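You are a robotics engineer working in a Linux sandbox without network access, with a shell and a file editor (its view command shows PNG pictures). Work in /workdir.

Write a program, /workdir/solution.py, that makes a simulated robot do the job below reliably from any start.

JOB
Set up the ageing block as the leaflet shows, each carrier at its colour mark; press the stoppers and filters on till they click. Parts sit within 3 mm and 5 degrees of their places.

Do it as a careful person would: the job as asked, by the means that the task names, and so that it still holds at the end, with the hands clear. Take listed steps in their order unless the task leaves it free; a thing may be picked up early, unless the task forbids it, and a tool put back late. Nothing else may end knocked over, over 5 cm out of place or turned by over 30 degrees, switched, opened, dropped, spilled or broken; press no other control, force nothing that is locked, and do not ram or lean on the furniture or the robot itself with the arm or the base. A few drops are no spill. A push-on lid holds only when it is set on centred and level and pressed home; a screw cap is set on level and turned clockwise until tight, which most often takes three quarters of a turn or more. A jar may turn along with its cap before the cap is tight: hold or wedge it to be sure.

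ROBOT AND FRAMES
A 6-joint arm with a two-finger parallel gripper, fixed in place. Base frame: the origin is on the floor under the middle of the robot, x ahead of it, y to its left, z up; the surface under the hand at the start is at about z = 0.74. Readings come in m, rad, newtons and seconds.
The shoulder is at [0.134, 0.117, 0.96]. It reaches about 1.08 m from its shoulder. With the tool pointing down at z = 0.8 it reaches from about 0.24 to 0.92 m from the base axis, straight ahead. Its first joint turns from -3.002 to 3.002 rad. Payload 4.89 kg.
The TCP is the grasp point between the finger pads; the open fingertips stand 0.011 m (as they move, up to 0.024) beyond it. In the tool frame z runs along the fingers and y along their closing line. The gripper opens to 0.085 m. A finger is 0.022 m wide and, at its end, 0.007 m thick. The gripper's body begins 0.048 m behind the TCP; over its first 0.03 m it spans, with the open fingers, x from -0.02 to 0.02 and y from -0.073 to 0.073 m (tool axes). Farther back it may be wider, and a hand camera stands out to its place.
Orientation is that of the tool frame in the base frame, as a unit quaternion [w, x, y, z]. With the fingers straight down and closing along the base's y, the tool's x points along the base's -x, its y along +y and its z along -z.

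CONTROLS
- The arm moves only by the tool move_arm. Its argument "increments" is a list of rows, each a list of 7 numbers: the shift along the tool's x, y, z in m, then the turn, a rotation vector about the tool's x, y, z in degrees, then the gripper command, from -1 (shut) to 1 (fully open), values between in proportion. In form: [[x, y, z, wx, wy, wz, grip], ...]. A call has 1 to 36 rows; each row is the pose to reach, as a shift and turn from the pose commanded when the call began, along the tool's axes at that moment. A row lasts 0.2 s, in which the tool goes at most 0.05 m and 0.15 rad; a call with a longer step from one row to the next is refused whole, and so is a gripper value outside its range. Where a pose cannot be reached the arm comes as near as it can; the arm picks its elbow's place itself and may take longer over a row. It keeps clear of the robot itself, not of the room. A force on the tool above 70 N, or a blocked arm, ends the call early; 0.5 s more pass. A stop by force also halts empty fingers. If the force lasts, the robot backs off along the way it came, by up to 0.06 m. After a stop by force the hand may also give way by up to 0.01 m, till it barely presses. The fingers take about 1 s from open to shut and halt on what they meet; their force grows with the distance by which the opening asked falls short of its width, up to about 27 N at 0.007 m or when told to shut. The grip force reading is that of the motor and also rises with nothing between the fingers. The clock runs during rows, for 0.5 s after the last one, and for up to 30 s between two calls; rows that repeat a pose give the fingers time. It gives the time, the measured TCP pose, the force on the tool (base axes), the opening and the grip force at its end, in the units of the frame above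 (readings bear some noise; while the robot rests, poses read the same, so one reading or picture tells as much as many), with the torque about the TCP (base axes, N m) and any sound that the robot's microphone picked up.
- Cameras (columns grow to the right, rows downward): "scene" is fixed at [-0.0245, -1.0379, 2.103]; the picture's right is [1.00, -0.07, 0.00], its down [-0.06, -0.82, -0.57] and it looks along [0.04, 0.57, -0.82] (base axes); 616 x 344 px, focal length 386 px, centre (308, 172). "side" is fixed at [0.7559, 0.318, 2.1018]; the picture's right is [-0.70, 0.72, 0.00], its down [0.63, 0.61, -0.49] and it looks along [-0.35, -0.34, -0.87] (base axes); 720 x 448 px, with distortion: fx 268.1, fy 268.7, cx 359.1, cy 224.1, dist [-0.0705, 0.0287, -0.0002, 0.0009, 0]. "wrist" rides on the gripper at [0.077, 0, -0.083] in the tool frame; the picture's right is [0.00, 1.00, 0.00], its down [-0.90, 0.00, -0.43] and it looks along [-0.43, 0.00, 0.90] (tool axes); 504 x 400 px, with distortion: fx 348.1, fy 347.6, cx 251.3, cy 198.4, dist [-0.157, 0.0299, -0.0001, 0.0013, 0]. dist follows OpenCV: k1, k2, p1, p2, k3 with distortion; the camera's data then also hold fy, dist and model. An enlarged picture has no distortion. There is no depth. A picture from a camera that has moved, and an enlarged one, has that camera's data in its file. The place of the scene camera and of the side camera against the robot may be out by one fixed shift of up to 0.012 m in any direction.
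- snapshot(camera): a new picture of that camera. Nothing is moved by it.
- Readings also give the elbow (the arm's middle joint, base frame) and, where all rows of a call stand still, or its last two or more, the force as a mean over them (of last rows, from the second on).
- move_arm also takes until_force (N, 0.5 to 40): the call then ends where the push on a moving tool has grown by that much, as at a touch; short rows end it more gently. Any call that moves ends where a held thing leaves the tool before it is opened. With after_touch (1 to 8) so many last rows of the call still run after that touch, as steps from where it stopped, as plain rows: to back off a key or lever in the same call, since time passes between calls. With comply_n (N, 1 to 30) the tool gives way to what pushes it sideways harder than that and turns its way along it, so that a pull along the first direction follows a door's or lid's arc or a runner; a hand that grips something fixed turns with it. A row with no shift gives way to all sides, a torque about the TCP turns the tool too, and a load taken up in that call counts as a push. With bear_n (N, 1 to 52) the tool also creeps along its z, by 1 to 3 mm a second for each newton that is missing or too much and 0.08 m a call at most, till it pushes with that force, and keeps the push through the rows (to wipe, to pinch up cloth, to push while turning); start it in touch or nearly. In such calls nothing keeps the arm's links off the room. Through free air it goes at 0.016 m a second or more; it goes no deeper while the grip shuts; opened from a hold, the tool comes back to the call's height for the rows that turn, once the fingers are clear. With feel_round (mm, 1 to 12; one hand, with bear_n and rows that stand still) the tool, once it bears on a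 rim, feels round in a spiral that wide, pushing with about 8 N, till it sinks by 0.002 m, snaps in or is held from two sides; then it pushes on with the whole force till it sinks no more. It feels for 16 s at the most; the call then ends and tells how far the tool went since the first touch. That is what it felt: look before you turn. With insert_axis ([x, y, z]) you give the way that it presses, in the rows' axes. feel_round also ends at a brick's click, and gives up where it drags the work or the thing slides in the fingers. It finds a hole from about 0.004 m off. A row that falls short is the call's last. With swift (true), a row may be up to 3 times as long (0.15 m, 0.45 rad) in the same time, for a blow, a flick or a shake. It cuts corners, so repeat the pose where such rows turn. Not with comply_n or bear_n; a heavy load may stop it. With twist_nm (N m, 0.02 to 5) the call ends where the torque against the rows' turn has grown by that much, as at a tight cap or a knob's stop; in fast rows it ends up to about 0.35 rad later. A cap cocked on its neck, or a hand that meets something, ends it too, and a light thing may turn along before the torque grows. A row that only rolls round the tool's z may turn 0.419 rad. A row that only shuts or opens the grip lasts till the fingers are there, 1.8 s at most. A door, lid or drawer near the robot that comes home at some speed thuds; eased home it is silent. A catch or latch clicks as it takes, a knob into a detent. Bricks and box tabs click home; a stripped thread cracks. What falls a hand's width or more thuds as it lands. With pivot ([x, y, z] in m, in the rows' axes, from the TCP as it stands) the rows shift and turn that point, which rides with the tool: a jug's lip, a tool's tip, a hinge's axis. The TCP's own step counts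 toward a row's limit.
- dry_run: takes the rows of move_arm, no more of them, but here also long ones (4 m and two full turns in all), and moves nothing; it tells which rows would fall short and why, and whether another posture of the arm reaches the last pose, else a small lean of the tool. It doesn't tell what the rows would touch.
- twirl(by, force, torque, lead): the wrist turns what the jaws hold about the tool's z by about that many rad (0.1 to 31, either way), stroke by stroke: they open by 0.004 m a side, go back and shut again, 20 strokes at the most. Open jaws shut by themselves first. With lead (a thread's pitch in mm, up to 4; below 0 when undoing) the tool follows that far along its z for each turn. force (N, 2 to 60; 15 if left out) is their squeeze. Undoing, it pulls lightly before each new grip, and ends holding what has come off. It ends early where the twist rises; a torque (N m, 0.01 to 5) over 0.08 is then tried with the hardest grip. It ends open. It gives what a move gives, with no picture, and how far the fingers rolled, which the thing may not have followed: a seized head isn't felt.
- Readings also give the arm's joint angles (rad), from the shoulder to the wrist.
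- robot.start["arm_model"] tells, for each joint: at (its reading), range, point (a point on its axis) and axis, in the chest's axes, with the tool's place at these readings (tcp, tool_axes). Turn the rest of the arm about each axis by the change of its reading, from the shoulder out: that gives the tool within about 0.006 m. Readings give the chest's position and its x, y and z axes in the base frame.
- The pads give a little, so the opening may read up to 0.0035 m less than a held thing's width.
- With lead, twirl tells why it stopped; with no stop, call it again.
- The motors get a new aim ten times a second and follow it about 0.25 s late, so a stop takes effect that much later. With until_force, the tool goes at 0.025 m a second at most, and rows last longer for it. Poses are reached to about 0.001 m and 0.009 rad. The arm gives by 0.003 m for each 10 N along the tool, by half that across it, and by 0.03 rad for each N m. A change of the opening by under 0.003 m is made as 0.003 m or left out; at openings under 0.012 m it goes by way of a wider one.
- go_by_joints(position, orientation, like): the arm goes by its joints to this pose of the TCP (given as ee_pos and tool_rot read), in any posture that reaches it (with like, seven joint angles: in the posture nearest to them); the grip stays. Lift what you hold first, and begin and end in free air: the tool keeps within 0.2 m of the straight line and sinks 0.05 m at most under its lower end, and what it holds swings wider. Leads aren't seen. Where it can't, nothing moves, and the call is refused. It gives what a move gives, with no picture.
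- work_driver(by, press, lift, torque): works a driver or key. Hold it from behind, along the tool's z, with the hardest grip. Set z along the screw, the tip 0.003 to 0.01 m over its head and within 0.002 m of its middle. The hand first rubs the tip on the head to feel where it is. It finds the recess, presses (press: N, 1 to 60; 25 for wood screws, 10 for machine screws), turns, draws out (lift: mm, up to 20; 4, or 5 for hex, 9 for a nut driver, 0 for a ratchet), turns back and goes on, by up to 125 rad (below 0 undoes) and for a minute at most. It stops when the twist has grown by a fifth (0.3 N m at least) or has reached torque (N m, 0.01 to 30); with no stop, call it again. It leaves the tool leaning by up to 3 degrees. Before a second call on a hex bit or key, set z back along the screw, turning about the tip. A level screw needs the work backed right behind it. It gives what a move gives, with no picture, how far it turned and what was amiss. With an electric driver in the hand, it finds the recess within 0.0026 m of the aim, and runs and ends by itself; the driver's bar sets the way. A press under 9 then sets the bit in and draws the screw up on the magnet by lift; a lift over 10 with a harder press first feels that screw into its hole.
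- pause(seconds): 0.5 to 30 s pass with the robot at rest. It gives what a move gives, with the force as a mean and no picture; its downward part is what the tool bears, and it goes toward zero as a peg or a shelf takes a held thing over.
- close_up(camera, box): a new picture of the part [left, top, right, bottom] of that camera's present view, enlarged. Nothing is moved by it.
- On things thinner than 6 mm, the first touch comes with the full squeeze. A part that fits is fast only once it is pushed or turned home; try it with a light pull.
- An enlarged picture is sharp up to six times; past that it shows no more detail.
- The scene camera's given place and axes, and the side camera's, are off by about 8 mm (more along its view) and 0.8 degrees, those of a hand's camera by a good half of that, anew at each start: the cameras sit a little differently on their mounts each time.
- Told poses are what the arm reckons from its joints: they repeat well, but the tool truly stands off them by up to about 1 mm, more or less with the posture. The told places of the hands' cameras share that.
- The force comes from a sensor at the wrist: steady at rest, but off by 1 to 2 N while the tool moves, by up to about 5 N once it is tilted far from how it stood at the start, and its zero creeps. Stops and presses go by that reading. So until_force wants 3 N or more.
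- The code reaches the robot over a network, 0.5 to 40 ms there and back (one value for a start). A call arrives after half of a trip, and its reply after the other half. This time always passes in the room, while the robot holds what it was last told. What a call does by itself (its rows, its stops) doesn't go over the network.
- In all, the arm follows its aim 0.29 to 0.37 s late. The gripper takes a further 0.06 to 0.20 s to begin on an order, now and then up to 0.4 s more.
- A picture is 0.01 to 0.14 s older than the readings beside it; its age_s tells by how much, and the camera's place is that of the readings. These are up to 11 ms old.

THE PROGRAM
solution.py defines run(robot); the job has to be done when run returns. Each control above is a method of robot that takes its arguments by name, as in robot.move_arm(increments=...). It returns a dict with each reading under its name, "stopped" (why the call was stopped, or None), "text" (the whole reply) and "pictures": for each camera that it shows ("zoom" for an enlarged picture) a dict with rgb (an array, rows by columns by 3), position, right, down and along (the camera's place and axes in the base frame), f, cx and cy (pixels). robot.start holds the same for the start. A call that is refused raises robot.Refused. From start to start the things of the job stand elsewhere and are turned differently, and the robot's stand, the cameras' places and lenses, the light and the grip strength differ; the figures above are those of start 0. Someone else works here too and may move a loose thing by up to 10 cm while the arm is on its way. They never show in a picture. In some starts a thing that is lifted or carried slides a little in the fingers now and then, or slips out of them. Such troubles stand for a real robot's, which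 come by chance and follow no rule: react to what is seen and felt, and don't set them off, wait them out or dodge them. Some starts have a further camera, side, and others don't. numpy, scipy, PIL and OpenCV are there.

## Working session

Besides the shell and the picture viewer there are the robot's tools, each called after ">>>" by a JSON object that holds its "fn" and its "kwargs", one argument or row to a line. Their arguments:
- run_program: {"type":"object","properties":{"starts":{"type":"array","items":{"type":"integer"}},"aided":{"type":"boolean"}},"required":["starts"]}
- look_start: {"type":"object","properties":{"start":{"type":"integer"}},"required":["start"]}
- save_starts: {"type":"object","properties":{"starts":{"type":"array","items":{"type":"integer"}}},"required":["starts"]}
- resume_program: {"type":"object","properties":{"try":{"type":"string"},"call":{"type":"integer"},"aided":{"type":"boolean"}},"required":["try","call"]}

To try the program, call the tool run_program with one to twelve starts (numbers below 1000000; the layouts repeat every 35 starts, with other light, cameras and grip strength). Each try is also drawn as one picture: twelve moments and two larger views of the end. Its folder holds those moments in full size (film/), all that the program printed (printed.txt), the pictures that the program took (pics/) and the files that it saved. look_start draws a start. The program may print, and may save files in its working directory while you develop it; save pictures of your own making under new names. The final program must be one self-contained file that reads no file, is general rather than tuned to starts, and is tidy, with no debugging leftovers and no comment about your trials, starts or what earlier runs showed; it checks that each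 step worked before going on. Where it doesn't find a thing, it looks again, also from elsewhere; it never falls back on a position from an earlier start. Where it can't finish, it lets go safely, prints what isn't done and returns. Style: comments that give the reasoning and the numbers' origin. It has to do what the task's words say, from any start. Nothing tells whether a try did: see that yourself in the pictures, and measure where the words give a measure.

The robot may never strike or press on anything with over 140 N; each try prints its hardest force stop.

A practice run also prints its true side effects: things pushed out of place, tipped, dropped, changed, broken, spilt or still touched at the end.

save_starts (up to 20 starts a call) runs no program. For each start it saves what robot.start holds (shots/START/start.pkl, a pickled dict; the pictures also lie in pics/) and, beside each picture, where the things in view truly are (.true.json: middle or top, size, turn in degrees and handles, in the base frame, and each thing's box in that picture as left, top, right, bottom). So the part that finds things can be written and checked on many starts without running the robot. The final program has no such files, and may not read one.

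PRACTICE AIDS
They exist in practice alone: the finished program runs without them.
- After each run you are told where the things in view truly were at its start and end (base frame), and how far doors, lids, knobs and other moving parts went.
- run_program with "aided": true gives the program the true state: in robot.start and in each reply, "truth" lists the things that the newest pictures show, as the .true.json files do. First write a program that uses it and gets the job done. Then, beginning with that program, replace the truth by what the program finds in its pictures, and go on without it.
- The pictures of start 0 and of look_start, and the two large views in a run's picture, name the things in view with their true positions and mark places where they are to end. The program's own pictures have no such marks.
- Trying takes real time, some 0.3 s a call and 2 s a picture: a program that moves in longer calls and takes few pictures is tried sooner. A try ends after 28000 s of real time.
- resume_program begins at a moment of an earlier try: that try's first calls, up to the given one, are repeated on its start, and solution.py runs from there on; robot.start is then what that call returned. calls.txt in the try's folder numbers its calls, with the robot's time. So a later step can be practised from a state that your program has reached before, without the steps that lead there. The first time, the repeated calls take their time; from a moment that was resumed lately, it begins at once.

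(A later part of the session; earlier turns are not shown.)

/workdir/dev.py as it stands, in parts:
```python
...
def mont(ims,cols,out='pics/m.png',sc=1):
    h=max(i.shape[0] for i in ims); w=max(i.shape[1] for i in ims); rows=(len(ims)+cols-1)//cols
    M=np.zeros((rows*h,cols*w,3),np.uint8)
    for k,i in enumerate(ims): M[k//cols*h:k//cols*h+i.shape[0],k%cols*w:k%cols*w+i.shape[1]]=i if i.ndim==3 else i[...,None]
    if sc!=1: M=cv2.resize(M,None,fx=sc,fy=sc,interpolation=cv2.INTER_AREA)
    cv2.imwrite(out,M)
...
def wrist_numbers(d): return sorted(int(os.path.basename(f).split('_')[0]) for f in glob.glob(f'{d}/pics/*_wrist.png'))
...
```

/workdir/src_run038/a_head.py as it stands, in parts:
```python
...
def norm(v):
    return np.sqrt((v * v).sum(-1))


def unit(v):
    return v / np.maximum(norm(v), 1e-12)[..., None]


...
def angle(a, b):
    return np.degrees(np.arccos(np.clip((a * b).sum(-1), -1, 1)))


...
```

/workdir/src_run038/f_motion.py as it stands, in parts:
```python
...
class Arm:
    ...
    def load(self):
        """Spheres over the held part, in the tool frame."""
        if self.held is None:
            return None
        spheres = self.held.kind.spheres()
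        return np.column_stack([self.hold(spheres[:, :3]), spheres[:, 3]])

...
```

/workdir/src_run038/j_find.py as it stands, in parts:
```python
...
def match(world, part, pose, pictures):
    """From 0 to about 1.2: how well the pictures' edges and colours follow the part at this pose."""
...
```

>>> {"fn": "run_program", "kwargs": {
  "starts": [1077,1052,1053,1055,1057,1059,1064,1075]
}}

```text
start 1077: the program ran to its end; ended at 1005 s after 532 calls; force stops 0; side effects: none; picture: runs/040_start1077/film.png
truly, at the start (base frame, m): ageing block middle [0.255, 0.828, 0.768], turned -51.0 degrees; ageing tube middle [0.087, 0.924, 0.803], turned 89.0 degrees; specimen carrier middle [0.412, 0.6, 0.823], turned -45.0 degrees; ageing tube middle [0.038, 0.767, 0.795], turned -153.0 degrees; specimen carrier middle [0.461, 0.55, 0.823], turned -45.0 degrees; ageing tube middle [0.081, 0.694, 0.795], turned 106.0 degrees; specimen carrier middle [0.362, 0.649, 0.823], turned -45.0 degrees; dial thermometer middle [0.521, 0.62, 0.749], turned -167.0 degrees; bored stopper middle [-0.037, 0.955, 0.762], turned 49.0 degrees; air filter middle [0.648, 0.529, 0.752], turned -162.0 degrees; bored stopper middle [-0.103, 0.877, 0.754], turned 95.0 degrees; air filter middle [0.246, 0.516, 0.752], turned -22.0 degrees; bored stopper middle [0.146, 0.768, 0.754], turned -87.0 degrees; air filter middle [0.305, 0.603, 0.76], turned 128.0 degrees; blue plug middle [0.5, 0.357, 0.746], turned 46.0 degrees; blue plug middle [0.525, 0.383, 0.746], turned 46.0 degrees
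truly, at the end (base frame, m): ageing block middle [0.255, 0.828, 0.768], turned -51.0 degrees; ageing tube middle [0.279, 0.799, 0.807], turned 77.0 degrees; specimen carrier middle [0.203, 0.891, 0.831], turned -51.0 degrees; ageing tube middle [0.204, 0.892, 0.807], turned -159.0 degrees; specimen carrier middle [0.242, 0.845, 0.831], turned -50.0 degrees; ageing tube middle [0.241, 0.845, 0.807], turned 100.0 degrees; specimen carrier middle [0.279, 0.799, 0.831], turned -51.0 degrees; dial thermometer middle [0.311, 0.757, 0.796], turned -94.0 degrees; bored stopper middle [0.279, 0.799, 0.862], turned 25.0 degrees; air filter middle [0.203, 0.891, 0.906], turned -123.0 degrees; bored stopper middle [0.204, 0.892, 0.862], turned 74.0 degrees; air filter middle [0.242, 0.845, 0.906], turned -5.0 degrees; bored stopper middle [0.241, 0.845, 0.862], turned -88.0 degrees; air filter middle [0.279, 0.799, 0.906], turned 138.0 degrees; blue plug middle [0.5, 0.357, 0.746], turned 46.0 degrees; blue plug middle [0.525, 0.383, 0.746], turned 46.0 degrees
truly, parts that move: brown kit box lid flap turns from 90 (shut) to 0 (open) degrees: 0 at the start, 0 to 0 on the way, 0 at the end; brown kit box right lid wing turns from 90 (shut) to 0 (open) degrees: 0 at the start, 0 to 0 on the way, 0 at the end
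All is set up.

start 1052: the program ran to its end; ended at 1035 s after 587 calls; force stops 0; side effects: none; picture: runs/040_start1052/film.png
truly, at the start (base frame, m): ageing block middle [0.854, -0.159, 0.768], turned 86.0 degrees; ageing tube middle [0.7, -0.067, 0.795], turned -99.0 degrees; specimen carrier middle [0.803, -0.41, 0.823], turned -90.0 degrees; ageing tube middle [0.7, -0.14, 0.795], turned -88.0 degrees; specimen carrier middle [0.803, -0.48, 0.823], turned -90.0 degrees; ageing tube middle [0.749, -0.228, 0.795], turned -24.0 degrees; specimen carrier middle [0.803, -0.34, 0.823], turned -90.0 degrees; dial thermometer middle [0.995, -0.453, 0.749], turned -86.0 degrees; bored stopper middle [0.632, 0.173, 0.754], turned 123.0 degrees; air filter middle [0.759, -0.477, 0.76], turned -57.0 degrees; bored stopper middle [0.64, 0.056, 0.754], turned -94.0 degrees; air filter middle [0.882, -0.338, 0.752], turned 54.0 degrees; bored stopper middle [0.684, -0.227, 0.754], turned -177.0 degrees; air filter middle [0.737, -0.335, 0.76], turned -146.0 degrees
truly, at the end (base frame, m): ageing block middle [0.854, -0.159, 0.768], turned 86.0 degrees; ageing tube middle [0.857, -0.121, 0.807], turned -94.0 degrees; specimen carrier middle [0.847, -0.241, 0.831], turned -93.0 degrees; ageing tube middle [0.852, -0.182, 0.807], turned -88.0 degrees; specimen carrier middle [0.852, -0.181, 0.831], turned -94.0 degrees; ageing tube middle [0.847, -0.24, 0.807], turned -24.0 degrees; specimen carrier middle [0.857, -0.121, 0.831], turned -93.0 degrees; dial thermometer middle [0.859, -0.069, 0.795], turned -17.0 degrees; bored stopper middle [0.857, -0.121, 0.862], turned 94.0 degrees; air filter middle [0.852, -0.181, 0.906], turned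 -38.0 degrees; bored stopper middle [0.847, -0.24, 0.862], turned -112.0 degrees; air filter middle [0.857, -0.121, 0.906], turned 65.0 degrees; bored stopper middle [0.852, -0.182, 0.862], turned -176.0 degrees; air filter middle [0.847, -0.241, 0.906], turned -134.0 degrees
truly, parts that move: brown kit box right lid wing turns from 90 (shut) to 0 (open) degrees: 0 at the start, 0 to 0 on the way, 0 at the end; brown kit box lid turns from 90 (shut) to 0 (open) degrees: 0 at the start, 0 to 0 on the way, 0 at the end; brown kit box lid flap turns from 90 (shut) to 0 (open) degrees: 0 at the start, 0 to 0 on the way, 0 at the end
filter for bore 1: the fingers didn't get hold of the filter
All is set up.

start 1053: the program ran to its end; ended at 1074 s after 570 calls; force stops 0; side effects: none; picture: runs/040_start1053/film.png
truly, at the start (base frame, m): ageing block middle [0.738, -0.254, 0.768], turned -82.0 degrees; ageing tube middle [0.8, 0.043, 0.782], turned -94.0 degrees; specimen carrier middle [0.7, -0.534, 0.823], turned -87.0 degrees; ageing tube middle [0.548, 0.04, 0.795], turned -175.0 degrees; specimen carrier middle [0.703, -0.603, 0.823], turned -87.0 degrees; ageing tube middle [0.518, -0.062, 0.756], turned 90.0 degrees; specimen carrier middle [0.696, -0.464, 0.823], turned -87.0 degrees; dial thermometer middle [0.619, -0.522, 0.757], turned -77.0 degrees; bored stopper middle [0.643, 0.069, 0.762], turned 48.0 degrees; air filter middle [0.593, -0.692, 0.76], turned 174.0 degrees; bored stopper middle [0.601, -0.218, 0.754], turned 26.0 degrees; air filter middle [0.783, -0.693, 0.752], turned 169.0 degrees; bored stopper middle [0.627, -0.002, 0.762], turned 104.0 degrees; air filter middle [0.791, -0.488, 0.752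], turned -59.0 degrees; tube board middle [0.67, 0.012, 0.759], turned -90.0 degrees; ageing leaflet middle [0.939, -0.282, 0.873], turned -88.0 degrees
truly, at the end (base frame, m): ageing block middle [0.738, -0.254, 0.768], turned -82.0 degrees; ageing tube middle [0.745, -0.292, 0.807], turned -143.0 degrees; specimen carrier middle [0.727, -0.172, 0.831], turned -81.0 degrees; ageing tube middle [0.726, -0.173, 0.807], turned 170.0 degrees; specimen carrier middle [0.736, -0.233, 0.831], turned -82.0 degrees; ageing tube middle [0.736, -0.233, 0.807], turned 64.0 degrees; specimen carrier middle [0.745, -0.293, 0.831], turned -80.0 degrees; dial thermometer middle [0.753, -0.344, 0.796], turned 54.0 degrees; bored stopper middle [0.726, -0.173, 0.862], turned 23.0 degrees; air filter middle [0.727, -0.173, 0.906], turned -154.0 degrees; bored stopper middle [0.736, -0.233, 0.862], turned 27.0 degrees; air filter middle [0.745, -0.293, 0.906], turned -175.0 degrees; bored stopper middle [0.745, -0.292, 0.862], turned 62.0 degrees; air filter middle [0.736, -0.233, 0.906], turned -42.0 degrees; tube board middle [0.67, 0.012, 0.759], turned -90.0 degrees; ageing leaflet middle [0.939, -0.282, 0.873], turned -88.0 degrees
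truly, parts that move: brown kit box left lid wing turns from 90 (shut) to 0 (open) degrees: 0 at the start, 0 to 0 on the way, 0 at the end; brown kit box lid turns from 90 (shut) to 0 (open) degrees: 0 at the start, 0 to 0 on the way, 0 at the end; brown kit box lid flap turns from 90 (shut) to 0 (open) degrees: 0 at the start, 0 to 0 on the way, 0 at the end; brown kit box right lid wing turns from 90 (shut) to 0 (open) degrees: 0 at the start, 0 to 0 on the way, 0 at the end
All is set up.

start 1055: the program ran to its end; ended at 1071 s after 583 calls; force stops 0; side effects: none; picture: runs/040_start1055/film.png
truly, at the start (base frame, m): ageing block middle [0.669, -0.058, 0.768], turned -91.0 degrees; ageing tube middle [0.715, 0.281, 0.803], turned 124.0 degrees; specimen carrier middle [0.739, -0.312, 0.823], turned -82.0 degrees; ageing tube middle [0.843, 0.155, 0.795], turned 80.0 degrees; specimen carrier middle [0.749, -0.382, 0.823], turned -82.0 degrees; ageing tube middle [0.806, 0.025, 0.795], turned 2.0 degrees; specimen carrier middle [0.729, -0.243, 0.823], turned -82.0 degrees; dial thermometer middle [0.902, -0.384, 0.749], turned 2.0 degrees; bored stopper middle [0.593, 0.14, 0.754], turned 151.0 degrees; air filter middle [0.833, -0.359, 0.752], turned -18.0 degrees; bored stopper middle [0.714, 0.207, 0.762], turned -172.0 degrees; air filter middle [0.577, -0.473, 0.752], turned -147.0 degrees; bored stopper middle [0.609, 0.251, 0.754], turned -163.0 degrees; air filter middle [0.85, -0.306, 0.752], turned -153.0 degrees; carrier board middle [0.698, -0.348, 0.759], turned -82.0 degrees
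truly, at the end (base frame, m): ageing block middle [0.669, -0.058, 0.768], turned -91.0 degrees; ageing tube middle [0.668, -0.096, 0.807], turned 91.0 degrees; specimen carrier middle [0.672, 0.024, 0.831], turned -92.0 degrees; ageing tube middle [0.67, -0.036, 0.807], turned 59.0 degrees; specimen carrier middle [0.671, -0.036, 0.831], turned -92.0 degrees; ageing tube middle [0.672, 0.023, 0.807], turned 2.0 degrees; specimen carrier middle [0.667, -0.095, 0.831], turned -90.0 degrees; dial thermometer middle [0.668, -0.149, 0.796], turned -45.0 degrees; bored stopper middle [0.672, 0.024, 0.862], turned 148.0 degrees; air filter middle [0.671, -0.036, 0.906], turned 3.0 degrees; bored stopper middle [0.67, -0.036, 0.862], turned 163.0 degrees; air filter middle [0.667, -0.095, 0.906], turned -174.0 degrees; bored stopper middle [0.668, -0.096, 0.862], turned 165.0 degrees; air filter middle [0.672, 0.024, 0.906], turned -133.0 degrees; carrier board middle [0.698, -0.348, 0.759], turned -82.0 degrees
truly, parts that move: brown kit box right lid wing turns from 90 (shut) to 0 (open) degrees: 0 at the start, 0 to 0 on the way, 0 at the end; brown kit box lid turns from 90 (shut) to 0 (open) degrees: 0 at the start, 0 to 0 on the way, 0 at the end; brown kit box lid flap turns from 90 (shut) to 0 (open) degrees: 0 at the start, 0 to 0 on the way, 0 at the end
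All is set up.

start 1057: the program ran to its end; ended at 1175 s after 619 calls; force stops 0; side effects: none; picture: runs/040_start1057/film.png
truly, at the start (base frame, m): ageing block middle [0.689, -0.261, 0.768], turned -179.0 degrees; ageing tube middle [0.818, 0.043, 0.756], turned 106.0 degrees; specimen carrier middle [0.721, -0.479, 0.823], turned -90.0 degrees; ageing tube middle [0.892, 0.003, 0.755], turned 94.0 degrees; specimen carrier middle [0.721, -0.549, 0.823], turned -90.0 degrees; ageing tube middle [0.649, -0.018, 0.803], turned -166.0 degrees; specimen carrier middle [0.721, -0.409, 0.823], turned -90.0 degrees; dial thermometer middle [0.567, -0.414, 0.753], turned -118.0 degrees; bored stopper middle [0.644, 0.053, 0.762], turned 95.0 degrees; air filter middle [0.8, -0.397, 0.752], turned -139.0 degrees; bored stopper middle [0.653, -0.144, 0.754], turned -71.0 degrees; air filter middle [0.512, -0.456, 0.751], turned 134.0 degrees; bored stopper middle [0.555, -0.135, 0.754], turned -104.0 degrees; air filter middle [0.592, -0.633, 0.76], turned 40.0 degrees; tube board middle [0.662, 0.065, 0.759], turned -92.0 degrees
truly, at the end (base frame, m): ageing block middle [0.689, -0.261, 0.768], turned -179.0 degrees; ageing tube middle [0.711, -0.26, 0.807], turned 75.0 degrees; specimen carrier middle [0.772, -0.259, 0.831], turned 3.0 degrees; ageing tube middle [0.651, -0.262, 0.807], turned 110.0 degrees; specimen carrier middle [0.711, -0.26, 0.831], turned 3.0 degrees; ageing tube middle [0.772, -0.259, 0.807], turned -178.0 degrees; specimen carrier middle [0.652, -0.262, 0.831], turned 2.0 degrees; dial thermometer middle [0.6, -0.263, 0.796], turned 58.0 degrees; bored stopper middle [0.772, -0.259, 0.862],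 turned 75.0 degrees; air filter middle [0.711, -0.26, 0.906], turned -138.0 degrees; bored stopper middle [0.711, -0.26, 0.862], turned -77.0 degrees; air filter middle [0.652, -0.262, 0.906], turned -179.0 degrees; bored stopper middle [0.651, -0.262, 0.862], turned -116.0 degrees; air filter middle [0.772, -0.259, 0.906], turned 71.0 degrees; tube board middle [0.662, 0.065, 0.759], turned -92.0 degrees
truly, parts that move: brown kit box lid flap turns from 90 (shut) to 0 (open) degrees: 0 at the start, 0 to 0 on the way, 0 at the end
stopper for bore 1: the fingers didn't get hold of the stopper
All is set up.

start 1059: the program ran to its end; ended at 1366 s after 806 calls; force stops 0; side effects: none; picture: runs/040_start1059/film.png
truly, at the start (base frame, m): ageing block middle [0.824, -0.207, 0.768], turned -91.0 degrees; ageing tube middle [0.8, 0.148, 0.803], turned -86.0 degrees; specimen carrier middle [0.815, -0.467, 0.823], turned -90.0 degrees; ageing tube middle [0.686, 0.121, 0.803], turned 2.0 degrees; specimen carrier middle [0.815, -0.537, 0.823], turned -90.0 degrees; ageing tube middle [0.705, -0.145, 0.795], turned 107.0 degrees; specimen carrier middle [0.815, -0.397, 0.823], turned -90.0 degrees; dial thermometer middle [0.939, -0.597, 0.749], turned -65.0 degrees; bored stopper middle [0.945, -0.008, 0.754], turned -6.0 degrees; air filter middle [0.648, -0.444, 0.752], turned -14.0 degrees; bored stopper middle [0.889, 0.0, 0.754], turned -4.0 degrees; air filter middle [0.772, -0.414, 0.76], turned -31.0 degrees; bored stopper middle [0.683, -0.083, 0.754], turned 110.0 degrees; air filter middle [0.721, -0.534, 0.76], turned 8.0 degrees; brown kit box right lid wing middle [0.682, 0.327, 0.741], turned to 0.0 degrees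 (shut 90.0, open 0.0); tube board middle [0.76, 0.075, 0.759], turned -86.0 degrees
truly, at the end (base frame, m): ageing block middle [0.824, -0.207, 0.768], turned -91.0 degrees; ageing tube middle [0.824, -0.185, 0.807], turned -108.0 degrees; specimen carrier middle [0.825, -0.125, 0.831], turned -90.0 degrees; ageing tube middle [0.825, -0.125, 0.807], turned -21.0 degrees; specimen carrier middle [0.825, -0.184, 0.831], turned -90.0 degrees; ageing tube middle [0.823, -0.244, 0.807], turned 98.0 degrees; specimen carrier middle [0.712, -0.302, 0.815], turned -80.0 degrees; dial thermometer middle [0.824, -0.296, 0.796], turned 23.0 degrees; bored stopper middle [0.945, -0.008, 0.754], turned -6.0 degrees; air filter middle [0.825, -0.125, 0.906], turned 16.0 degrees; bored stopper middle [0.825, -0.125, 0.862], turned -18.0 degrees; air filter middle [0.824, -0.185, 0.906], turned -16.0 degrees; bored stopper middle [0.824, -0.185, 0.862], turned 110.0 degrees; air filter middle [0.779, -0.583, 0.76], turned -6.0 degrees; brown kit box right lid wing middle [0.682, 0.327, 0.741], turned to 0.0 degrees (shut 90.0, open 0.0); tube board middle [0.76, 0.075, 0.759], turned -86.0 degrees
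truly, parts that move: brown kit box right lid wing turns from 90 (shut) to 0 (open) degrees: 0 at the start, 0 to 0 on the way, 0 at the end; brown kit box lid turns from 90 (shut) to 0 (open) degrees: 0 at the start, 0 to 0 on the way, 0 at the end; brown kit box lid flap turns from 90 (shut) to 0 (open) degrees: 0 at the start, 0 to 0 on the way, 0 at the end; brown kit box right side turns from 90 (shut) to 0 (open) degrees: 0 at the start, 0 to 0 on the way, 0 at the end; brown kit box right back ear turns from 90 (shut) to 0 (open) degrees: 0 at the start, 0 to 0 on the way, 0 at the end
thermometer for the small hole: the arm was stopped on its way (stopped in row 12: the held thing left the tool; the commanded pose is now the measured one)
carrier for bore 3: no carrier for it is to be seen
carrier for bore 3: no carrier for it is to be seen
carrier for bore 3: no carrier for it is to be seen
carrier for bore 3: no carrier for it is to be seen
carrier for bore 3: no carrier for it is to be seen
filter for bore 2: the filter is no longer where it was
carrier for bore 3: no carrier for it is to be seen
carrier for bore 3: no carrier for it is to be seen
carrier for bore 3: no carrier for it is to be seen
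carrier for bore 3: no carrier for it is to be seen
carrier for bore 3: no carrier for it is to be seen
Not done: carrier in bore 3, stopper in bore 3, filter in bore 3

start 1064: the program ran to its end; ended at 1147 s after 621 calls; force stops 0; side effects: none; picture: runs/040_start1064/film.png
truly, at the start (base frame, m): ageing block middle [0.815, -0.148, 0.768], turned -87.0 degrees; ageing tube middle [0.88, 0.078, 0.755], turned 89.0 degrees; specimen carrier middle [0.743, -0.426, 0.823], turned -98.0 degrees; ageing tube middle [0.641, -0.168, 0.795], turned -116.0 degrees; specimen carrier middle [0.734, -0.495, 0.823], turned -98.0 degrees; ageing tube middle [0.603, 0.13, 0.795], turned 114.0 degrees; specimen carrier middle [0.753, -0.357, 0.823], turned -98.0 degrees; dial thermometer middle [0.852, -0.422, 0.749], turned -159.0 degrees; bored stopper middle [0.834, 0.112, 0.754], turned 85.0 degrees; air filter middle [0.849, -0.334, 0.752], turned -29.0 degrees; bored stopper middle [0.602, 0.021, 0.754], turned 101.0 degrees; air filter middle [0.601, -0.532, 0.76], turned 84.0 degrees; bored stopper middle [0.629, -0.104, 0.754], turned -127.0 degrees; air filter middle [0.939, -0.452, 0.752], turned -83.0 degrees; tube board middle [0.72, 0.112, 0.759], turned -90.0 degrees; brown kit box right lid wing middle [0.632, 0.377, 0.741], turned to 0.0 degrees (shut 90.0, open 0.0)
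truly, at the end (base frame, m): ageing block middle [0.815, -0.148, 0.768], turned -87.0 degrees; ageing tube middle [0.818, -0.186, 0.807], turned 94.0 degrees; specimen carrier middle [0.812, -0.067, 0.831], turned -86.0 degrees; ageing tube middle [0.815, -0.126, 0.807], turned -107.0 degrees; specimen carrier middle [0.816, -0.126, 0.831], turned -85.0 degrees; ageing tube middle [0.811, -0.066, 0.807], turned 102.0 degrees; specimen carrier middle [0.818, -0.186, 0.831], turned -86.0 degrees; dial thermometer middle [0.82, -0.238, 0.796], turned 41.0 degrees; bored stopper middle [0.818, -0.186, 0.862], turned -14.0 degrees; air filter middle [0.812, -0.066, 0.906], turned -10.0 degrees; bored stopper middle [0.815, -0.126, 0.862], turned 94.0 degrees; air filter middle [0.816, -0.126, 0.906], turned 117.0 degrees; bored stopper middle [0.811, -0.066, 0.862], turned -132.0 degrees; air filter middle [0.818, -0.186, 0.906], turned -72.0 degrees; tube board middle [0.72, 0.112, 0.759], turned -90.0 degrees; brown kit box right lid wing middle [0.632, 0.377, 0.741], turned to 0.0 degrees (shut 90.0, open 0.0)
truly, parts that move: brown kit box right lid wing turns from 90 (shut) to 0 (open) degrees: 0 at the start, 0 to 0 on the way, 0 at the end; brown kit box lid turns from 90 (shut) to 0 (open) degrees: 0 at the start, 0 to 0 on the way, 0 at the end; brown kit box lid flap turns from 90 (shut) to 0 (open) degrees: 0 at the start, 0 to 0 on the way, 0 at the end
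filter for bore 1: the filter is no longer where it was
All is set up.

start 1075: the program ran to its end; ended at 1195 s after 638 calls; force stops 0; side effects: none; picture: runs/040_start1075/film.png
truly, at the start (base frame, m): ageing block middle [0.823, -0.145, 0.768], turned -95.0 degrees; ageing tube middle [0.878, 0.063, 0.795], turned -18.0 degrees; specimen carrier middle [0.775, -0.405, 0.823], turned -93.0 degrees; ageing tube middle [0.695, 0.121, 0.803], turned 141.0 degrees; specimen carrier middle [0.771, -0.475, 0.823], turned -93.0 degrees; ageing tube middle [0.679, -0.054, 0.795], turned -91.0 degrees; specimen carrier middle [0.78, -0.335, 0.823], turned -93.0 degrees; dial thermometer middle [0.953, -0.536, 0.749], turned 156.0 degrees; bored stopper middle [0.875, 0.143, 0.756], turned 127.0 degrees; air filter middle [0.731, -0.411, 0.76], turned 61.0 degrees; bored stopper middle [0.642, 0.03, 0.754], turned -27.0 degrees; air filter middle [0.931, -0.437, 0.752], turned -147.0 degrees; bored stopper middle [0.658, -0.159, 0.754], turned 70.0 degrees; air filter middle [0.894, -0.325, 0.752], turned -150.0 degrees; carrier board middle [0.729, -0.432, 0.759], turned -93.0 degrees; tube board middle [0.77, 0.112, 0.759], turned -90.0 degrees
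truly, at the end (base frame, m): ageing block middle [0.823, -0.145, 0.768], turned -95.0 degrees; ageing tube middle [0.824, -0.123, 0.807], turned -31.0 degrees; specimen carrier middle [0.831, -0.065, 0.831], turned -95.0 degrees; ageing tube middle [0.831, -0.065, 0.807], turned 131.0 degrees; specimen carrier middle [0.824, -0.123, 0.831], turned -95.0 degrees; ageing tube middle [0.82, -0.183, 0.807], turned -107.0 degrees; specimen carrier middle [0.819, -0.183, 0.831], turned -95.0 degrees; dial thermometer middle [0.815, -0.235, 0.796], turned 102.0 degrees; bored stopper middle [0.82, -0.183, 0.862], turned 144.0 degrees; air filter middle [0.831, -0.065, 0.906], turned 87.0 degrees; bored stopper middle [0.824, -0.123, 0.862], turned -41.0 degrees; air filter middle [0.819, -0.183, 0.906], turned -137.0 degrees; bored stopper middle [0.831, -0.065, 0.862], turned 88.0 degrees; air filter middle [0.824, -0.123, 0.906], turned -134.0 degrees; carrier board middle [0.729, -0.432, 0.759], turned -93.0 degrees; tube board middle [0.77, 0.112, 0.759], turned -90.0 degrees
truly, parts that move: brown kit box right lid wing turns from 90 (shut) to 0 (open) degrees: 0 at the start, 0 to 0 on the way, 0 at the end; brown kit box lid turns from 90 (shut) to 0 (open) degrees: 0 at the start, 0 to 0 on the way, 0 at the end; brown kit box lid flap turns from 90 (shut) to 0 (open) degrees: 0 at the start, 0 to 0 on the way, 0 at the end
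filter for bore 1: the fingers didn't get hold of the filter
All is set up.
```

```bash
cd /workdir && grep -n "carrier\|TROUBLE\|plan ther\|set down" runs/040_start1059/log.txt | cut -c1-140 | head -70
```

```text
2:95 candidate carrier 0.6966 [ 0.816 -0.396  0.824] 
3:115 inspect carrier 0.869 [ 0.815 -0.396  0.823] 0.1104 0.002186 
4:115 candidate carrier 0.7085 [ 0.814 -0.466  0.824] 
5:125 inspect carrier 0.9369 [ 0.815 -0.466  0.823] 0.1269 0.002069 
6:125 candidate carrier 0.594 [ 0.815 -0.536  0.824] 
7:133 inspect carrier 0.874 [ 0.815 -0.536  0.823] 0.09776 0.0009061 
29:271 plan carrier 0.007114 False 0 0.1104 8.538e-07 
30:288 hover carrier [0.887] 0.0001742 True [n001]
31:293 grip carrier 0.008 0.008 0 44.3 [-0.2 -0.1 -0.7] 
32:293 taken carrier 0.6959 [ 0.011  0.135 -0.001] [ 0.304 -0.003  0.54 ] [0.001 0.   ] [n002]
34:299 TROUBLE the arm was stopped on its way (stopped in row 12: the held thing left the tool; the commanded pose is now the measured one) 
35:333 candidate carrier 0.5461 [ 0.153 -0.556  0.748] 
36:357 inspect carrier 0.1011 [ 0.169 -0.502  0.748] 89.45 0.2047 
37:357 candidate carrier 0.5655 [ 0.154 -0.729  0.748] 
38:367 inspect carrier 0.3209 [ 0.143 -0.74   0.75 ] 91.66 0.01837 
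39:367 candidate carrier 0.584 [ 0.154 -0.67   0.749] 
40:377 inspect carrier 0.3122 [ 0.142 -0.696  0.75 ] 92.26 0.03062 
41:377 candidate carrier 0.6778 [ 0.682 -0.966  0.751] 
42:389 inspect carrier 0.5755 [ 0.681 -0.943  0.746] 92.3 0.1729 
43:395 inspect carrier 0.639 [ 0.683 -0.916  0.749] 90.94 0.1763 
44:401 inspect carrier 0.6409 [ 0.683 -0.917  0.75 ] 91.44 0.001988 
46:409 plan carrier 0.06488 False 0.03516 7.601 7.5 
47:420 hover carrier [0.934] 0.0005325 True [n003]
48:425 grip carrier 0.008 0.008 0.03516 44 [-0.3 -0.5 -0.6] 
49:425 taken carrier 0.724 [ 0.055  0.009 -0.008] [ 0.051  0.008 -1.222] [0.002 0.   ] [n004]
50:438 set down carrier [0.331 0.12  0.077] stopped in row 7: the force on the tool changed by as much as was asked; the commanded pose now 
51:447 inspect carrier 0.9479 [0.726 0.011 0.823] 0.1414 0.001305 
53:454 plan thermometer 9.97 False inf 45.69 11.7 
57:483 set down thermometer [0.375 0.045 1.178] stopped in row 5: the force on the tool changed by as much as was asked; the commanded pose 
60:499 plan thermometer 2.93 True 0.9625 50.97 30 
95:706 inspect carrier 0.9707 [0.726 0.011 0.823] 0.1437 0.0008926 
96:706 plan carrier 0.03361 True 0 0.1437 4.518e-06 
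97:713 hover carrier [0.911] 0.0004545 True [n027]
98:718 grip carrier 0.008 0.008 0 43.9 [-0.1 -0.1 -0.9] 
99:718 taken carrier 0.8866 [ 0.199  0.429 -0.002] [ 0.285 -0.027 -0.333] [0.002 0.   ] [n028]
100:723 held carrier 0.9193 [ 0.185 -0.101  0.217] [-0.1    0.209  0.264] first 0.9193 other 0.9151 [n029]
103:751 sits carrier [0.78  0.735] [-0.271  0.448  0.356] 0.0383 [n031]
105:761 inspect carrier 0.8932 [ 0.815 -0.536  0.823] 0.02296 0.0003443 
106:761 plan carrier 0.4001 True 0.1406 15 15 
107:766 hover carrier [0.903] 0.0003965 True [n033]
108:771 grip carrier 0.008 0.008 0.1406 43.7 [ 0.9  0.2 -0.9] 
109:771 taken carrier 0.7911 [ 0.088  0.413 -0.026] [ 0.152  0.018 -0.376] [0.003 0.   ] [n034]
110:777 held carrier 0.9245 [-0.008  0.085 -1.573] [0.005 0.256 0.045] first 0.9245 other 0.9156 [n035]
113:803 sits carrier [0.741 0.758] [1.294 0.398 0.358] 0.08316 [n037]
115:806 TROUBLE no carrier for it is to be seen 
116:810 TROUBLE no carrier for it is to be seen 
117:842 TROUBLE no carrier for it is to be seen 
118:883 TROUBLE no carrier for it is to be seen 
119:921 TROUBLE no carrier for it is to be seen 
160:1119 TROUBLE the filter is no longer where it was 
175:1249 TROUBLE no carrier for it is to be seen 
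176:1250 TROUBLE no carrier for it is to be seen 
177:1280 TROUBLE no carrier for it is to be seen 
178:1318 TROUBLE no carrier for it is to be seen 
179:1354 TROUBLE no carrier for it is to be seen 
```

```bash
cd /workdir && cat src/e_world.py src/h_clutter.py; sed -n 150,205p src/d_shapes.py
```

```text
# ---------------------------------------------------------------- room to move

@functools.lru_cache(64)
def hand_spheres(opening):
    """Spheres (centre in the tool frame, radius) that cover the hand; the fingers come first."""
    half, tip = opening / 2, tip_depth(opening)
    finger = [(x, half + y, tip, 0.0) for x in (-0.0105, 0.0105) for y in (0.0, 0.007)]
    finger += [(x, half + r, tip - back, r) for x in (-0.007, 0.0, 0.007)
               for back, r in ((0.004, 0.004), (0.011, 0.004), (0.019, 0.005), (0.029, 0.006))]
    finger += [(x, half + 0.014, tip - 0.049, 0.014) for x in (-0.005, 0.005)]
    finger += [(0.0, y, z, 0.021) for y in (0.022, 0.043 + 0.11 * opening) for z in (-0.067, -0.087)]
    body = [(0.0, 0.0, -0.068, 0.021)] + [(0.0, 0.0, z, 0.043) for z in span(-0.27, -0.105, 0.03)]
    body += [(0.083, 0.0, -0.095, 0.023), (0.055, 0.0, -0.11, 0.012)]
    body += [(-0.043, y, z, 0.017) for y in (-0.009, 0.009) for z in (-0.09, -0.11)]
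    return np.array(finger + [(x, -y, z, r) for x, y, z, r in finger] + body)


# Of those spheres each finger has 22.
FINGER_SPHERES = 44
# How far each finger stands off a part before it shuts and after it opens, where there is room for that.
GAPE = 0.007


def fingertips(opening):
    """The middles of the fingers' ends in the tool frame."""
    return np.array([(0, side * (opening / 2 + 0.0035), tip_depth(opening)) for side in (-1, 1)])


def arm_spheres(q):
    """Centres and radii of spheres over the wrist and the forearm."""
    elbow, first, second, third = forward(q)[2]
    links = [(second, third, (-0.2, 0.2, 0.6), 0.045), (first, second, (-0.1, 0.3, 0.65), 0.048),
             (first, elbow, (0.12, 0.25, 0.4, 0.6), 0.045)]
    return (np.stack([a + (b - a) * share for a, b, shares, _ in links for share in shares], -2),
            np.array([radius for _, _, shares, radius in links for _ in shares]))


class World:
    """What is known to stand on the bench."""

    CELL = 0.008

    def __init__(self):
        self.fixtures, self.parts = {}, []
        self.cloud, self.clutter, self.bench_colour = None, None, None
        self.corner = np.array([-0.4, -1.4, BENCH])
        # How far the hand may be planned into the clutter's outline, and how wide it is planned to open.
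        self.brush, self.gape = 0.0, GAPE
        # Where the fingertips were at grips that failed: something too low to be mapped may lie there.
        self.snags = np.empty((0, 3))

    def move_block(self, pose):
        """What sits in the block goes along with it."""
        step = pose * self.fixtures.get(BLOCK, pose).inverse()
        self.fixtures[BLOCK] = pose
        for part in self.parts:
            if part.placed:
                part.pose = step * part.pose

    def solids(self, skip=(), boards=True):
        """Each solid's pose and half sizes: three for a box, radius and half height if round."""
        for fixture, pose in self.fixtures.items():
            for low, high in fixture.boxes[:2 if boards or fixture is BLOCK else 1]:
                yield Pose(pose((low + high) / 2), pose.axes), (high - low) / 2
        for part in self.parts:
            if part not in skip and part.pose is not None:
                for low, high, radius in part.kind.solids:
                    yield (Pose(part.pose((low + high) / 2 * UP), part.pose.axes),
                           np.array([radius, (high - low) / 2]))
                if part.kind.plates is not None:
                    yield Pose(part.pose(-0.035 * UP), part.pose.axes), np.array([0.011, 0.035])

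    def gaps(self, points, skip=(), within=0.09, boards=True):
        """Distances from points to the nearest known thing, the bench top aside."""
        flat = points.reshape(-1, 3)
        gap = np.full(len(flat), within)
        low, high = flat.min(0, initial=9) - within, flat.max(0, initial=-9) + within
        for pose, half in self.solids(skip, boards):
            if (pose.at + norm(half) < low).any() or (pose.at - norm(half) > high).any():
                continue
            near = np.flatnonzero((np.abs(flat - pose.at) < norm(half) + within).all(1))
            local = np.abs((flat[near] - pose.at) @ pose.axes)
            if len(half) == 2:
                local = np.stack([np.hypot(local[:, 0], local[:, 1]), local[:, 2]], 1)
            over = local - half
            gap[near] = np.minimum(gap[near], norm(np.maximum(over, 0)) + np.minimum(over.max(1), 0))
        return gap.reshape(points.shape[:-1])

    def clutter_gaps(self, points):
        """Distances from points to whatever else the stereo pictures showed."""
        if self.clutter is None:
            return np.ones(points.shape[:-1])
        cells = (points.reshape(-1, 3) - self.corner) / self.CELL - 0.5
        return ndimage.map_coordinates(self.clutter, cells.T, order=1, mode="nearest").reshape(points.shape[:-1])

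    def set_clutter(self, points):
        """Takes all beneath these points as solid."""
        shape = (225, 350, 70)
        cells = np.floor((points - self.corner) / self.CELL).astype(int)
        cells = cells[((cells >= 0) & (cells < shape)).all(1)]
        top = np.full(shape[:2], -1)
        np.maximum.at(top, (cells[:, 0], cells[:, 1]), cells[:, 2])
        # Plain faces give no points, and the fingers hide the tops of tall things: gaps of
        # 0.04 m are closed, and of 0.13 m between what stands over 0.16 m high.
        top = np.maximum(ndimage.grey_closing(top, size=5), ndimage.grey_closing(np.where(top > 20, top, -1), size=17))
        # Squared distances within each level, then across to the levels below; 0.1 m is far enough.
        far = 13
        levels = np.dstack([cv2.distanceTransform(np.uint8(top < k), cv2.DIST_L2, cv2.DIST_MASK_PRECISE)
                            for k in range(shape[2])]).clip(0, far) ** 2
        for k in reversed(range(shape[2])):
            steps = np.arange(min(k, far) + 1)
            levels[..., k] = (np.sqrt((levels[..., k - steps] + steps ** 2).min(-1)) - 0.5) * self.CELL
        self.clutter = levels

    def room(self, q, opening, skip=(), load=None):
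        """The least clearance of the fingers and of the rest of the robot at joint angles q (n, 6).

        load: spheres of a held part, in the tool frame; they count with the rest."""
        at, axes, _ = forward(q)
        spheres = hand_spheres(opening) if load is None else np.vstack([hand_spheres(opening), load])
        links, link_radii = arm_spheres(q)
        centres = np.concatenate([at[:, None] + spheres[:, :3] @ axes.transpose(0, 2, 1), links], 1)
        radii = np.concatenate([spheres[:, 3], link_radii])
        gap = np.minimum(self.gaps(centres, skip, within=0.08), centres[..., 2] - BENCH) - radii
        other = self.clutter_gaps(centres) - radii + self.brush
        # The stereo points are only good to some 8 mm, so fingers may come that much nearer.
        return (np.minimum(gap, other + 0.008)[:, :FINGER_SPHERES].min(1),
                np.minimum(gap, other)[:, FINGER_SPHERES:].min(1))

    def in_sight(self, points, camera, skip=(), clutter=True):
        """Whether no known thing stands between each point and the camera (glass doesn't count)."""
        skip = list(skip) + [part for part in self.parts if part.kind.glass]
        steps = np.concatenate([span(0.004, 0.06, 0.004), span(0.066, 0.2, 0.007)])
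        line = points[..., None, :] + steps[:, None] * unit(camera - points)[..., None, :]
        clear = self.gaps(line, skip, within=0.002).min(-1) > 0
        # Clutter is mapped coarsely, so only what lies well inside it counts as hidden.
        return clear & (self.clutter_gaps(line[..., 6::2, :]).min(-1) > -0.003) if clutter else clear

    def loose(self):
        """The parts whose places are known and that don't sit in the block yet."""
        return [part for part in self.parts if part.pose is not None and not part.placed]

    def strike_out(self, picture):
        """Takes the fixtures' edges out of a picture, so that no part is fitted to them."""
        picture.strike_out([pose(line) for fixture, pose in self.fixtures.items() for line in fixture.lines])
        return picture

    def taken(self, part, pose):
        """Whether the part at this pose would run through another one."""
        others = World()
        others.parts = [other for other in self.parts if other is not part and not other.placed]
        return others.gaps(pose(part.kind.spheres()[:, :3])).min() < 0.001

    def floors(self, place):
        """The heights on which something at this place may rest."""
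        low = float(self.floor(place))
        return sorted({low, max(low, float(self.floor(place, 0)))})

    def floor(self, points, box=1):
        """The height under each point of the bench or a fixture's base (box 1) or top (box 0)."""
        height = np.full(np.shape(points)[:-1], BENCH)
        for fixture, pose in self.fixtures.items():
            low, high = fixture.boxes[box]
            local = pose.inverse()(points)[..., :2]
            height = np.where(((local > low[:2]) & (local < high[:2])).all(-1), fixture.top + high[2], height)
        return height


# ---------------------------------------------------------------- what else is in the way

def disparities(left, right, count):
    """By how many pixels (up to count) each spot of the left image lies further left in the right one."""
    matcher = cv2.StereoSGBM_create(0, count, 5, P1=300, P2=2400, uniquenessRatio=15, preFilterCap=31,
                                    speckleWindowSize=60, speckleRange=1, mode=cv2.STEREO_SGBM_MODE_HH4)
    # It is worked out in overlapping bands of rows, which takes a third of the memory.
    band, overlap = 85, 20
    pair = [np.pad(image, ((overlap, overlap), (count, 0), (0, 0)), "edge") for image in (left, right)]
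    bands = [matcher.compute(*[image[top:top + band + 2 * overlap] for image in pair])[overlap:-overlap, count:]
             for top in range(0, len(left), band)]
    return np.vstack(bands) / 16


def stereo_points(left, right, nearest=0.13):
    """Points on surfaces with a pattern or an edge that both pictures show."""
    base = right.camera.at - left.camera.at
    along = left.camera.axis + right.camera.axis
    x = unit(base)
    z = unit(along - (along @ x) * x)
    axes = np.column_stack([x, np.cross(z, x), z])
    # Both pictures are laid onto one plane parallel to the line between them, at 0.7 of their size.
    f, size = 0.7 * left.f, np.array([440, 340])
    rays = (np.dstack([np.indices(size[::-1])[::-1].transpose(1, 2, 0) - size / 2, np.full(size[::-1], f)])
            @ axes.T / f)
    count = 16 * int(f * norm(base) / nearest / 16 + 1)
    images, masks = [], []
    for picture in (left, right):
        pixels = picture.project(picture.camera.at + rays)
        masks.append(picture.open[picture.index(pixels)])
        images.append(sample(picture.smooth(0.8), pixels).astype(np.uint8))
    forth = disparities(*images, count)
    back = disparities(images[1][:, ::-1], images[0][:, ::-1], count)[:, ::-1]
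    rows, columns = np.indices(forth.shape)
    match = np.clip(np.round(columns - forth).astype(int), 0, size[0] - 1)
    first = images[0].astype(np.float32)
    second = sample(images[1].astype(np.float32), np.dstack([columns - forth, rows]))
    # A match counts where the pattern across the picture is above the grain and alike in both.
    a, b = (cv2.Sobel(image, -1, 1, 0) / 8 for image in (first, second))
    mean = lambda v: cv2.blur(v.sum(-1), (7, 7))
    alike = 2 * mean(a * b) / (mean(a * a) + mean(b * b) + 0.1 * left.grain ** 2)
    whole = cv2.erode((masks[0] & masks[1][rows, match]).astype(np.uint8), np.ones((7, 7))) > 0
    good = whole & (forth > 8) & (np.abs(back[rows, match] - forth) < 1) & (alike > 0.7)
    depth = f * norm(base) / np.maximum(forth, 1)
    # Near points are thinned out evenly, or a speck of false matches would pass for a surface.
    good &= (0.7549 * rows + 0.5698 * columns) % 1 < (depth / 0.38) ** 2
    return left.camera.at + rays[good] * depth[good, None]


def crowded(points):
    return points[cKDTree(points).query_ball_point(points, 0.012, return_length=True) > 25]


def stereo_cloud(rows):
    """Points above the bench, from neighbouring pictures in each row; lone ones are dropped."""
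    points = np.vstack([stereo_points(a, b) for row in rows for a, b in zip(row, row[1:])])
    points = crowded(points[(points[:, 2] > BENCH + 0.016) & (norm(points[:, :2]) < 1.35)])
    # A repeated pattern gives specks in mid air; what truly stands higher than the parts is large.
    high = points[:, 2] > 0.92
    high[high] = cKDTree(points).query_ball_point(points[high], 0.035, return_length=True) < 120
    return points[~high]


def map_clutter(world, keep=True):
    """What the known things don't account for is taken as clutter; stereo smears edges by some 12 mm.

    With keep, their points are dropped for good, so that they leave no ghosts when they move."""
    rest = world.cloud[world.gaps(world.cloud, within=0.02) > 0.014]
    world.set_clutter(crowded(rest))
    if keep:
        world.cloud = rest
                   solids=[(-0.0435, -0.0405, 0.001), (-0.0405, 0.0315, 0.0023), (0.0315, 0.0435, 0.0145)],
                   rims=[(-0.0435, 0.0007), (0.0315, 0.0143), (0.0433, 0.0143)],
                   cone=[(-0.0435, 0.0007), (-0.0405, 0.0023)],
                   rests=[(81, 0.009)], leans=[(75, 0.005), (87, 0.0125)], handles=[0.0375],
                   seat=-0.001, sink=0.045, sure=0.39)
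TUBE = Kind("tube", solids=[(-0.055, 0.055, 0.016)],
            rims=[(-0.0545, 0.0156), (0.046, 0.0161), (0.051, 0.0161), (0.0552, 0.016)],
            rests=[(0, 0.055), (90, 0.016)], leans=[(40, 0.052), (52, 0.046), (64, 0.038), (77, 0.028)],
            handles=[0.040, 0.022, 0.0, -0.022, -0.040], seat=0.010, sink=0.045, sure=0.68, glass=True)
CARRIER = Kind("carrier", solids=[(-0.075, -0.072, 0.012), (-0.072, 0.075, 0.004)],
               rims=[(-0.072, 0.012), (0.047, 0.004), (0.061, 0.004), (0.0753, 0.003)],
               rests=[(0, 0.075), (93, 0.009)], handles=[0.060, 0.045], seat=0.034, sink=0.107, sure=0.62,
               plates=Specimens(0.0025), coloured=[(-0.035, 0.003, 0.009), (0.047, 0.061, 0.004)])
# The stretches of a carrier that show above its stopper, and through the tube below it.
WAIST = Kind("specimens", solids=[(-0.030, 0.014, 0.004)], rims=[], plates=Specimens(0.0012))
STEM = Kind("stem", solids=[(0.046, 0.075, 0.004)], rims=CARRIER.circles[1:])
STOPPER = Kind("stopper", solids=[(-0.014, 0.0, 0.0128), (0.0, 0.014, 0.018)],
               rims=[(-0.014, 0.0046), (-0.0118, 0.0126), (0.0, 0.018), (0.014, 0.018), (0.014, 0.0046)],
               rests=[(0, 0.014), (70, 0.016), (90, 0.018), (180, 0.014)], handles=[0.007],
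               seat=0.066, sink=0.057, sure=0.72, soft=True, clicks=True)
FILTER = Kind("filter", solids=[(-0.012, 0.002, 0.008), (0.002, 0.012, 0.012)],
              rims=[(-0.012, 0.0045), (-0.012, 0.0079), (0.0022, 0.0119), (0.0118, 0.0118), (0.0126, 0.0096)],
              rests=[(0, 0.012), (74, 0.011), (90, 0.012), (180, 0.012)], handles=[0.007],
              seat=0.109, sink=0.013, sure=0.9, clicks=True)


def tilted(tilt, yaw):
    """Axes whose z leans by tilt (degrees) toward yaw (rad)."""
    return turn(yaw * UP) @ turn([0, np.radians(tilt), 0])


class Part:
    """A loose part; its pose is None while it is held or lost."""

    def __init__(self, kind, pose=None):
        self.kind, self.pose = kind, pose
        self.hue, self.placed = None, False

    def __str__(self):
        return self.kind.name

    def gaps(self, points):
        """About how far the points are from the part."""
        spheres = self.kind.spheres()
        return (norm(points[:, None] - self.pose(spheres[:, :3])) - spheres[:, 3]).min(1)


class Socket:
    """A hole in the block, the hue of its mark and the parts that sit there, by kind."""

    def __init__(self, name, x):
        self.name, self.x = name, x
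        self.hue, self.parts = None, {}

    def seat(self, block, kind):
        return Pose(block([self.x, 0, kind.seat]), block.axes)
```

```bash
cd /workdir && cat > t_sc.py <<'EOF'
import glob,re,collections,numpy as np
S=dict(thermometer=.39,tube=.68,carrier=.62,stopper=.72,filter=.9); H=collections.defaultdict(list)
for f in sorted(glob.glob('runs/0[2-4]?_start*/log.txt')):
    if int(f[5:8])<28 or '036_start48' in f: continue
    L=open(f).read().split('\n')
    for a,b in zip(L,L[1:]):
        m=re.match(r'\d+ inspect (\w+) ([\d.e-]+) \[(.*)\] ([\d.e-]+)',a)
        if m: H[m[1],'gripped' if f' plan {m[1]}' in b else 'other'].append(float(m[2])/S[m[1]])
bins=[0,.7,.8,.9,1,1.05,1.1,1.15,1.2,1.3,1.4,3]; print(bins)
for k in sorted(H): print('%-12s %-8s'%k,np.histogram(H[k],bins)[0])
EOF
python3 t_sc.py; cat > t59.py <<'EOF'
from dev import *
d='runs/040_start1059'; ims=[]
for g in sorted(glob.glob(f'{d}/pics/*_zoom.json'),key=lambda g:int(os.path.basename(g).split('_')[0])):
    j=json.load(open(g)); p=np.array([.683,-.917,.75])-j['position']
    if angle(unit(p),np.array(j['along']))<18 and norm(p)<.45: ims.append(cv2.imread(g[:-5]+'.png')); print(g)
mont(ims[-2:],2); print(wrist_numbers(d)[:90])
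EOF
python3 t59.py; grep calibration runs/040_start1059/log.txt
```

```text
[0, 0.7, 0.8, 0.9, 1, 1.05, 1.1, 1.15, 1.2, 1.3, 1.4, 3]
carrier      gripped  [  0   0   0   0   0   0   0   0   2  28 158]
carrier      other    [  3   0   0   1   2   0   0   1   3  39 154]
filter       gripped  [  0   0   0   0   0   0   2   6  59 117  22]
filter       other    [ 11   0   0   0   0   2   4   7  50 119  25]
stopper      gripped  [ 0  0  0  0  0  2  5  1 16 81 94]
stopper      other    [ 9  0  2  2  4  0  1  5 19 83 91]
thermometer  gripped  [ 0  0  0  0  1  1  3  1  9 22 46]
thermometer  other    [ 5  0  3  0  1  1  1  2 14 30 57]
tube         gripped  [  0   0   0   0   0   0   1   1  10  36 162]
tube         other    [  5   0   0   0   0   0   1   1  14  38 164]
runs/040_start1059/pics/232_zoom.json
runs/040_start1059/pics/234_zoom.json
runs/040_start1059/pics/236_zoom.json
runs/040_start1059/pics/239_zoom.json
runs/040_start1059/pics/241_zoom.json
runs/040_start1059/pics/243_zoom.json
[0, 2, 4, 7, 9, 11, 14, 16, 18, 21, 23, 25, 28, 30, 32, 34, 37, 39, 41, 69, 71, 73, 76, 78, 80, 83, 85, 87, 90, 92, 94, 96, 99, 101, 103, 185, 187, 189, 191, 193, 195, 198, 200, 202, 204, 206, 208, 210, 212, 214, 216, 469, 471, 473, 475, 477, 479, 481, 483, 485, 487, 489, 491, 493, 495, 498, 500, 504, 506, 508, 510, 512, 514, 516, 518, 520, 522, 524, 526, 528, 530, 532, 534, 539, 541, 543, 545, 547, 549, 551]
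64 calibration [ 3.195  1.836  3.144 -2.1    4.213 -3.168 -0.     0.516 -1.048 -0.691 -1.041 -0.   ] [0.994 0.92  0.996 0.998 0.998 0.966 0.997 0.997 0.998 0.999] 
```

View /workdir/pics/m.png

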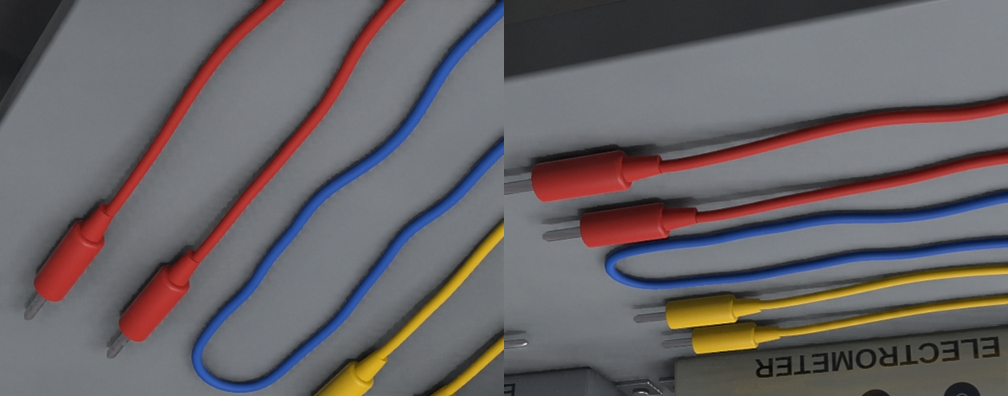

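```bash
cd /workdir && grep -h -A1 "inspect carrier" runs/0[1-4]?_start*/log.txt | awk '/inspect carrier/{t=$(NF-1); if (t>60 && $4>0.45) print}' | sort -k4 -n | awk '{printf "%s ", $4} END {print ""}'; grep -h "candidate carrier" runs/03[2-9]_start*/log.txt runs/040*/log.txt | awk '{z=$NF; sub("]","",z); if (z+0>0.8) print $4}' | sort -n | head -8 | tr '\n' ' '; grep -n "sure" src/*.py | cut -c1-150
```

```text
0.5755 0.639 0.6409 
0.434 0.4911 0.5054 0.5101 0.5122 0.5175 0.5193 0.5273 src/d_shapes.py:3:# All sizes were measured on enlarged pictures of the parts.
src/d_shapes.py:46:    sure: the least score of match() in close views that shows it to be there.
src/d_shapes.py:51:    def __init__(self, name, solids, rims, rests=(), handles=(), seat=0.0, sink=0.0, sure=0.0,
src/d_shapes.py:55:        self.seat, self.sink, self.sure, self.soft, self.glass, self.clicks = seat, sink, sure, soft, glass, clicks
src/d_shapes.py:154:                   seat=-0.001, sink=0.045, sure=0.39)
src/d_shapes.py:158:            handles=[0.040, 0.022, 0.0, -0.022, -0.040], seat=0.010, sink=0.045, sure=0.68, glass=True)
src/d_shapes.py:161:               rests=[(0, 0.075), (93, 0.009)], handles=[0.060, 0.045], seat=0.034, sink=0.107, sure=0.62,
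src/d_shapes.py:169:               seat=0.066, sink=0.057, sure=0.72, soft=True, clicks=True)
src/d_shapes.py:173:              seat=0.109, sink=0.013, sure=0.9, clicks=True)
src/i_grips.py:143:    """The roomiest level places among the fixtures, where there is sure to be bench."""
src/j_find.py:196:    """Looks closely at where a part is thought to be. Its pose is then measured, or None."""
src/j_find.py:205:        if score < 0.7 * kind.sure or world.taken(part, part.pose):
src/j_find.py:208:        if score > kind.sure and apart(kind, pose, part.pose) < 0.015:
src/j_find.py:281:            if score > kind.sure * (0.6 if kind is CARRIER else 1.1):
src/j_find.py:284:            elif score > 0.5 * kind.sure:
src/j_find.py:312:        if views and match(world, part, part.pose, views) < 0.45 * part.kind.sure:
src/k_hands.py:117:    """Measures how the part sits between the pads; it may have slid or swung. Returns by how much."""
src/k_hands.py:313:    """Measures the block anew from above, near this pose."""
```

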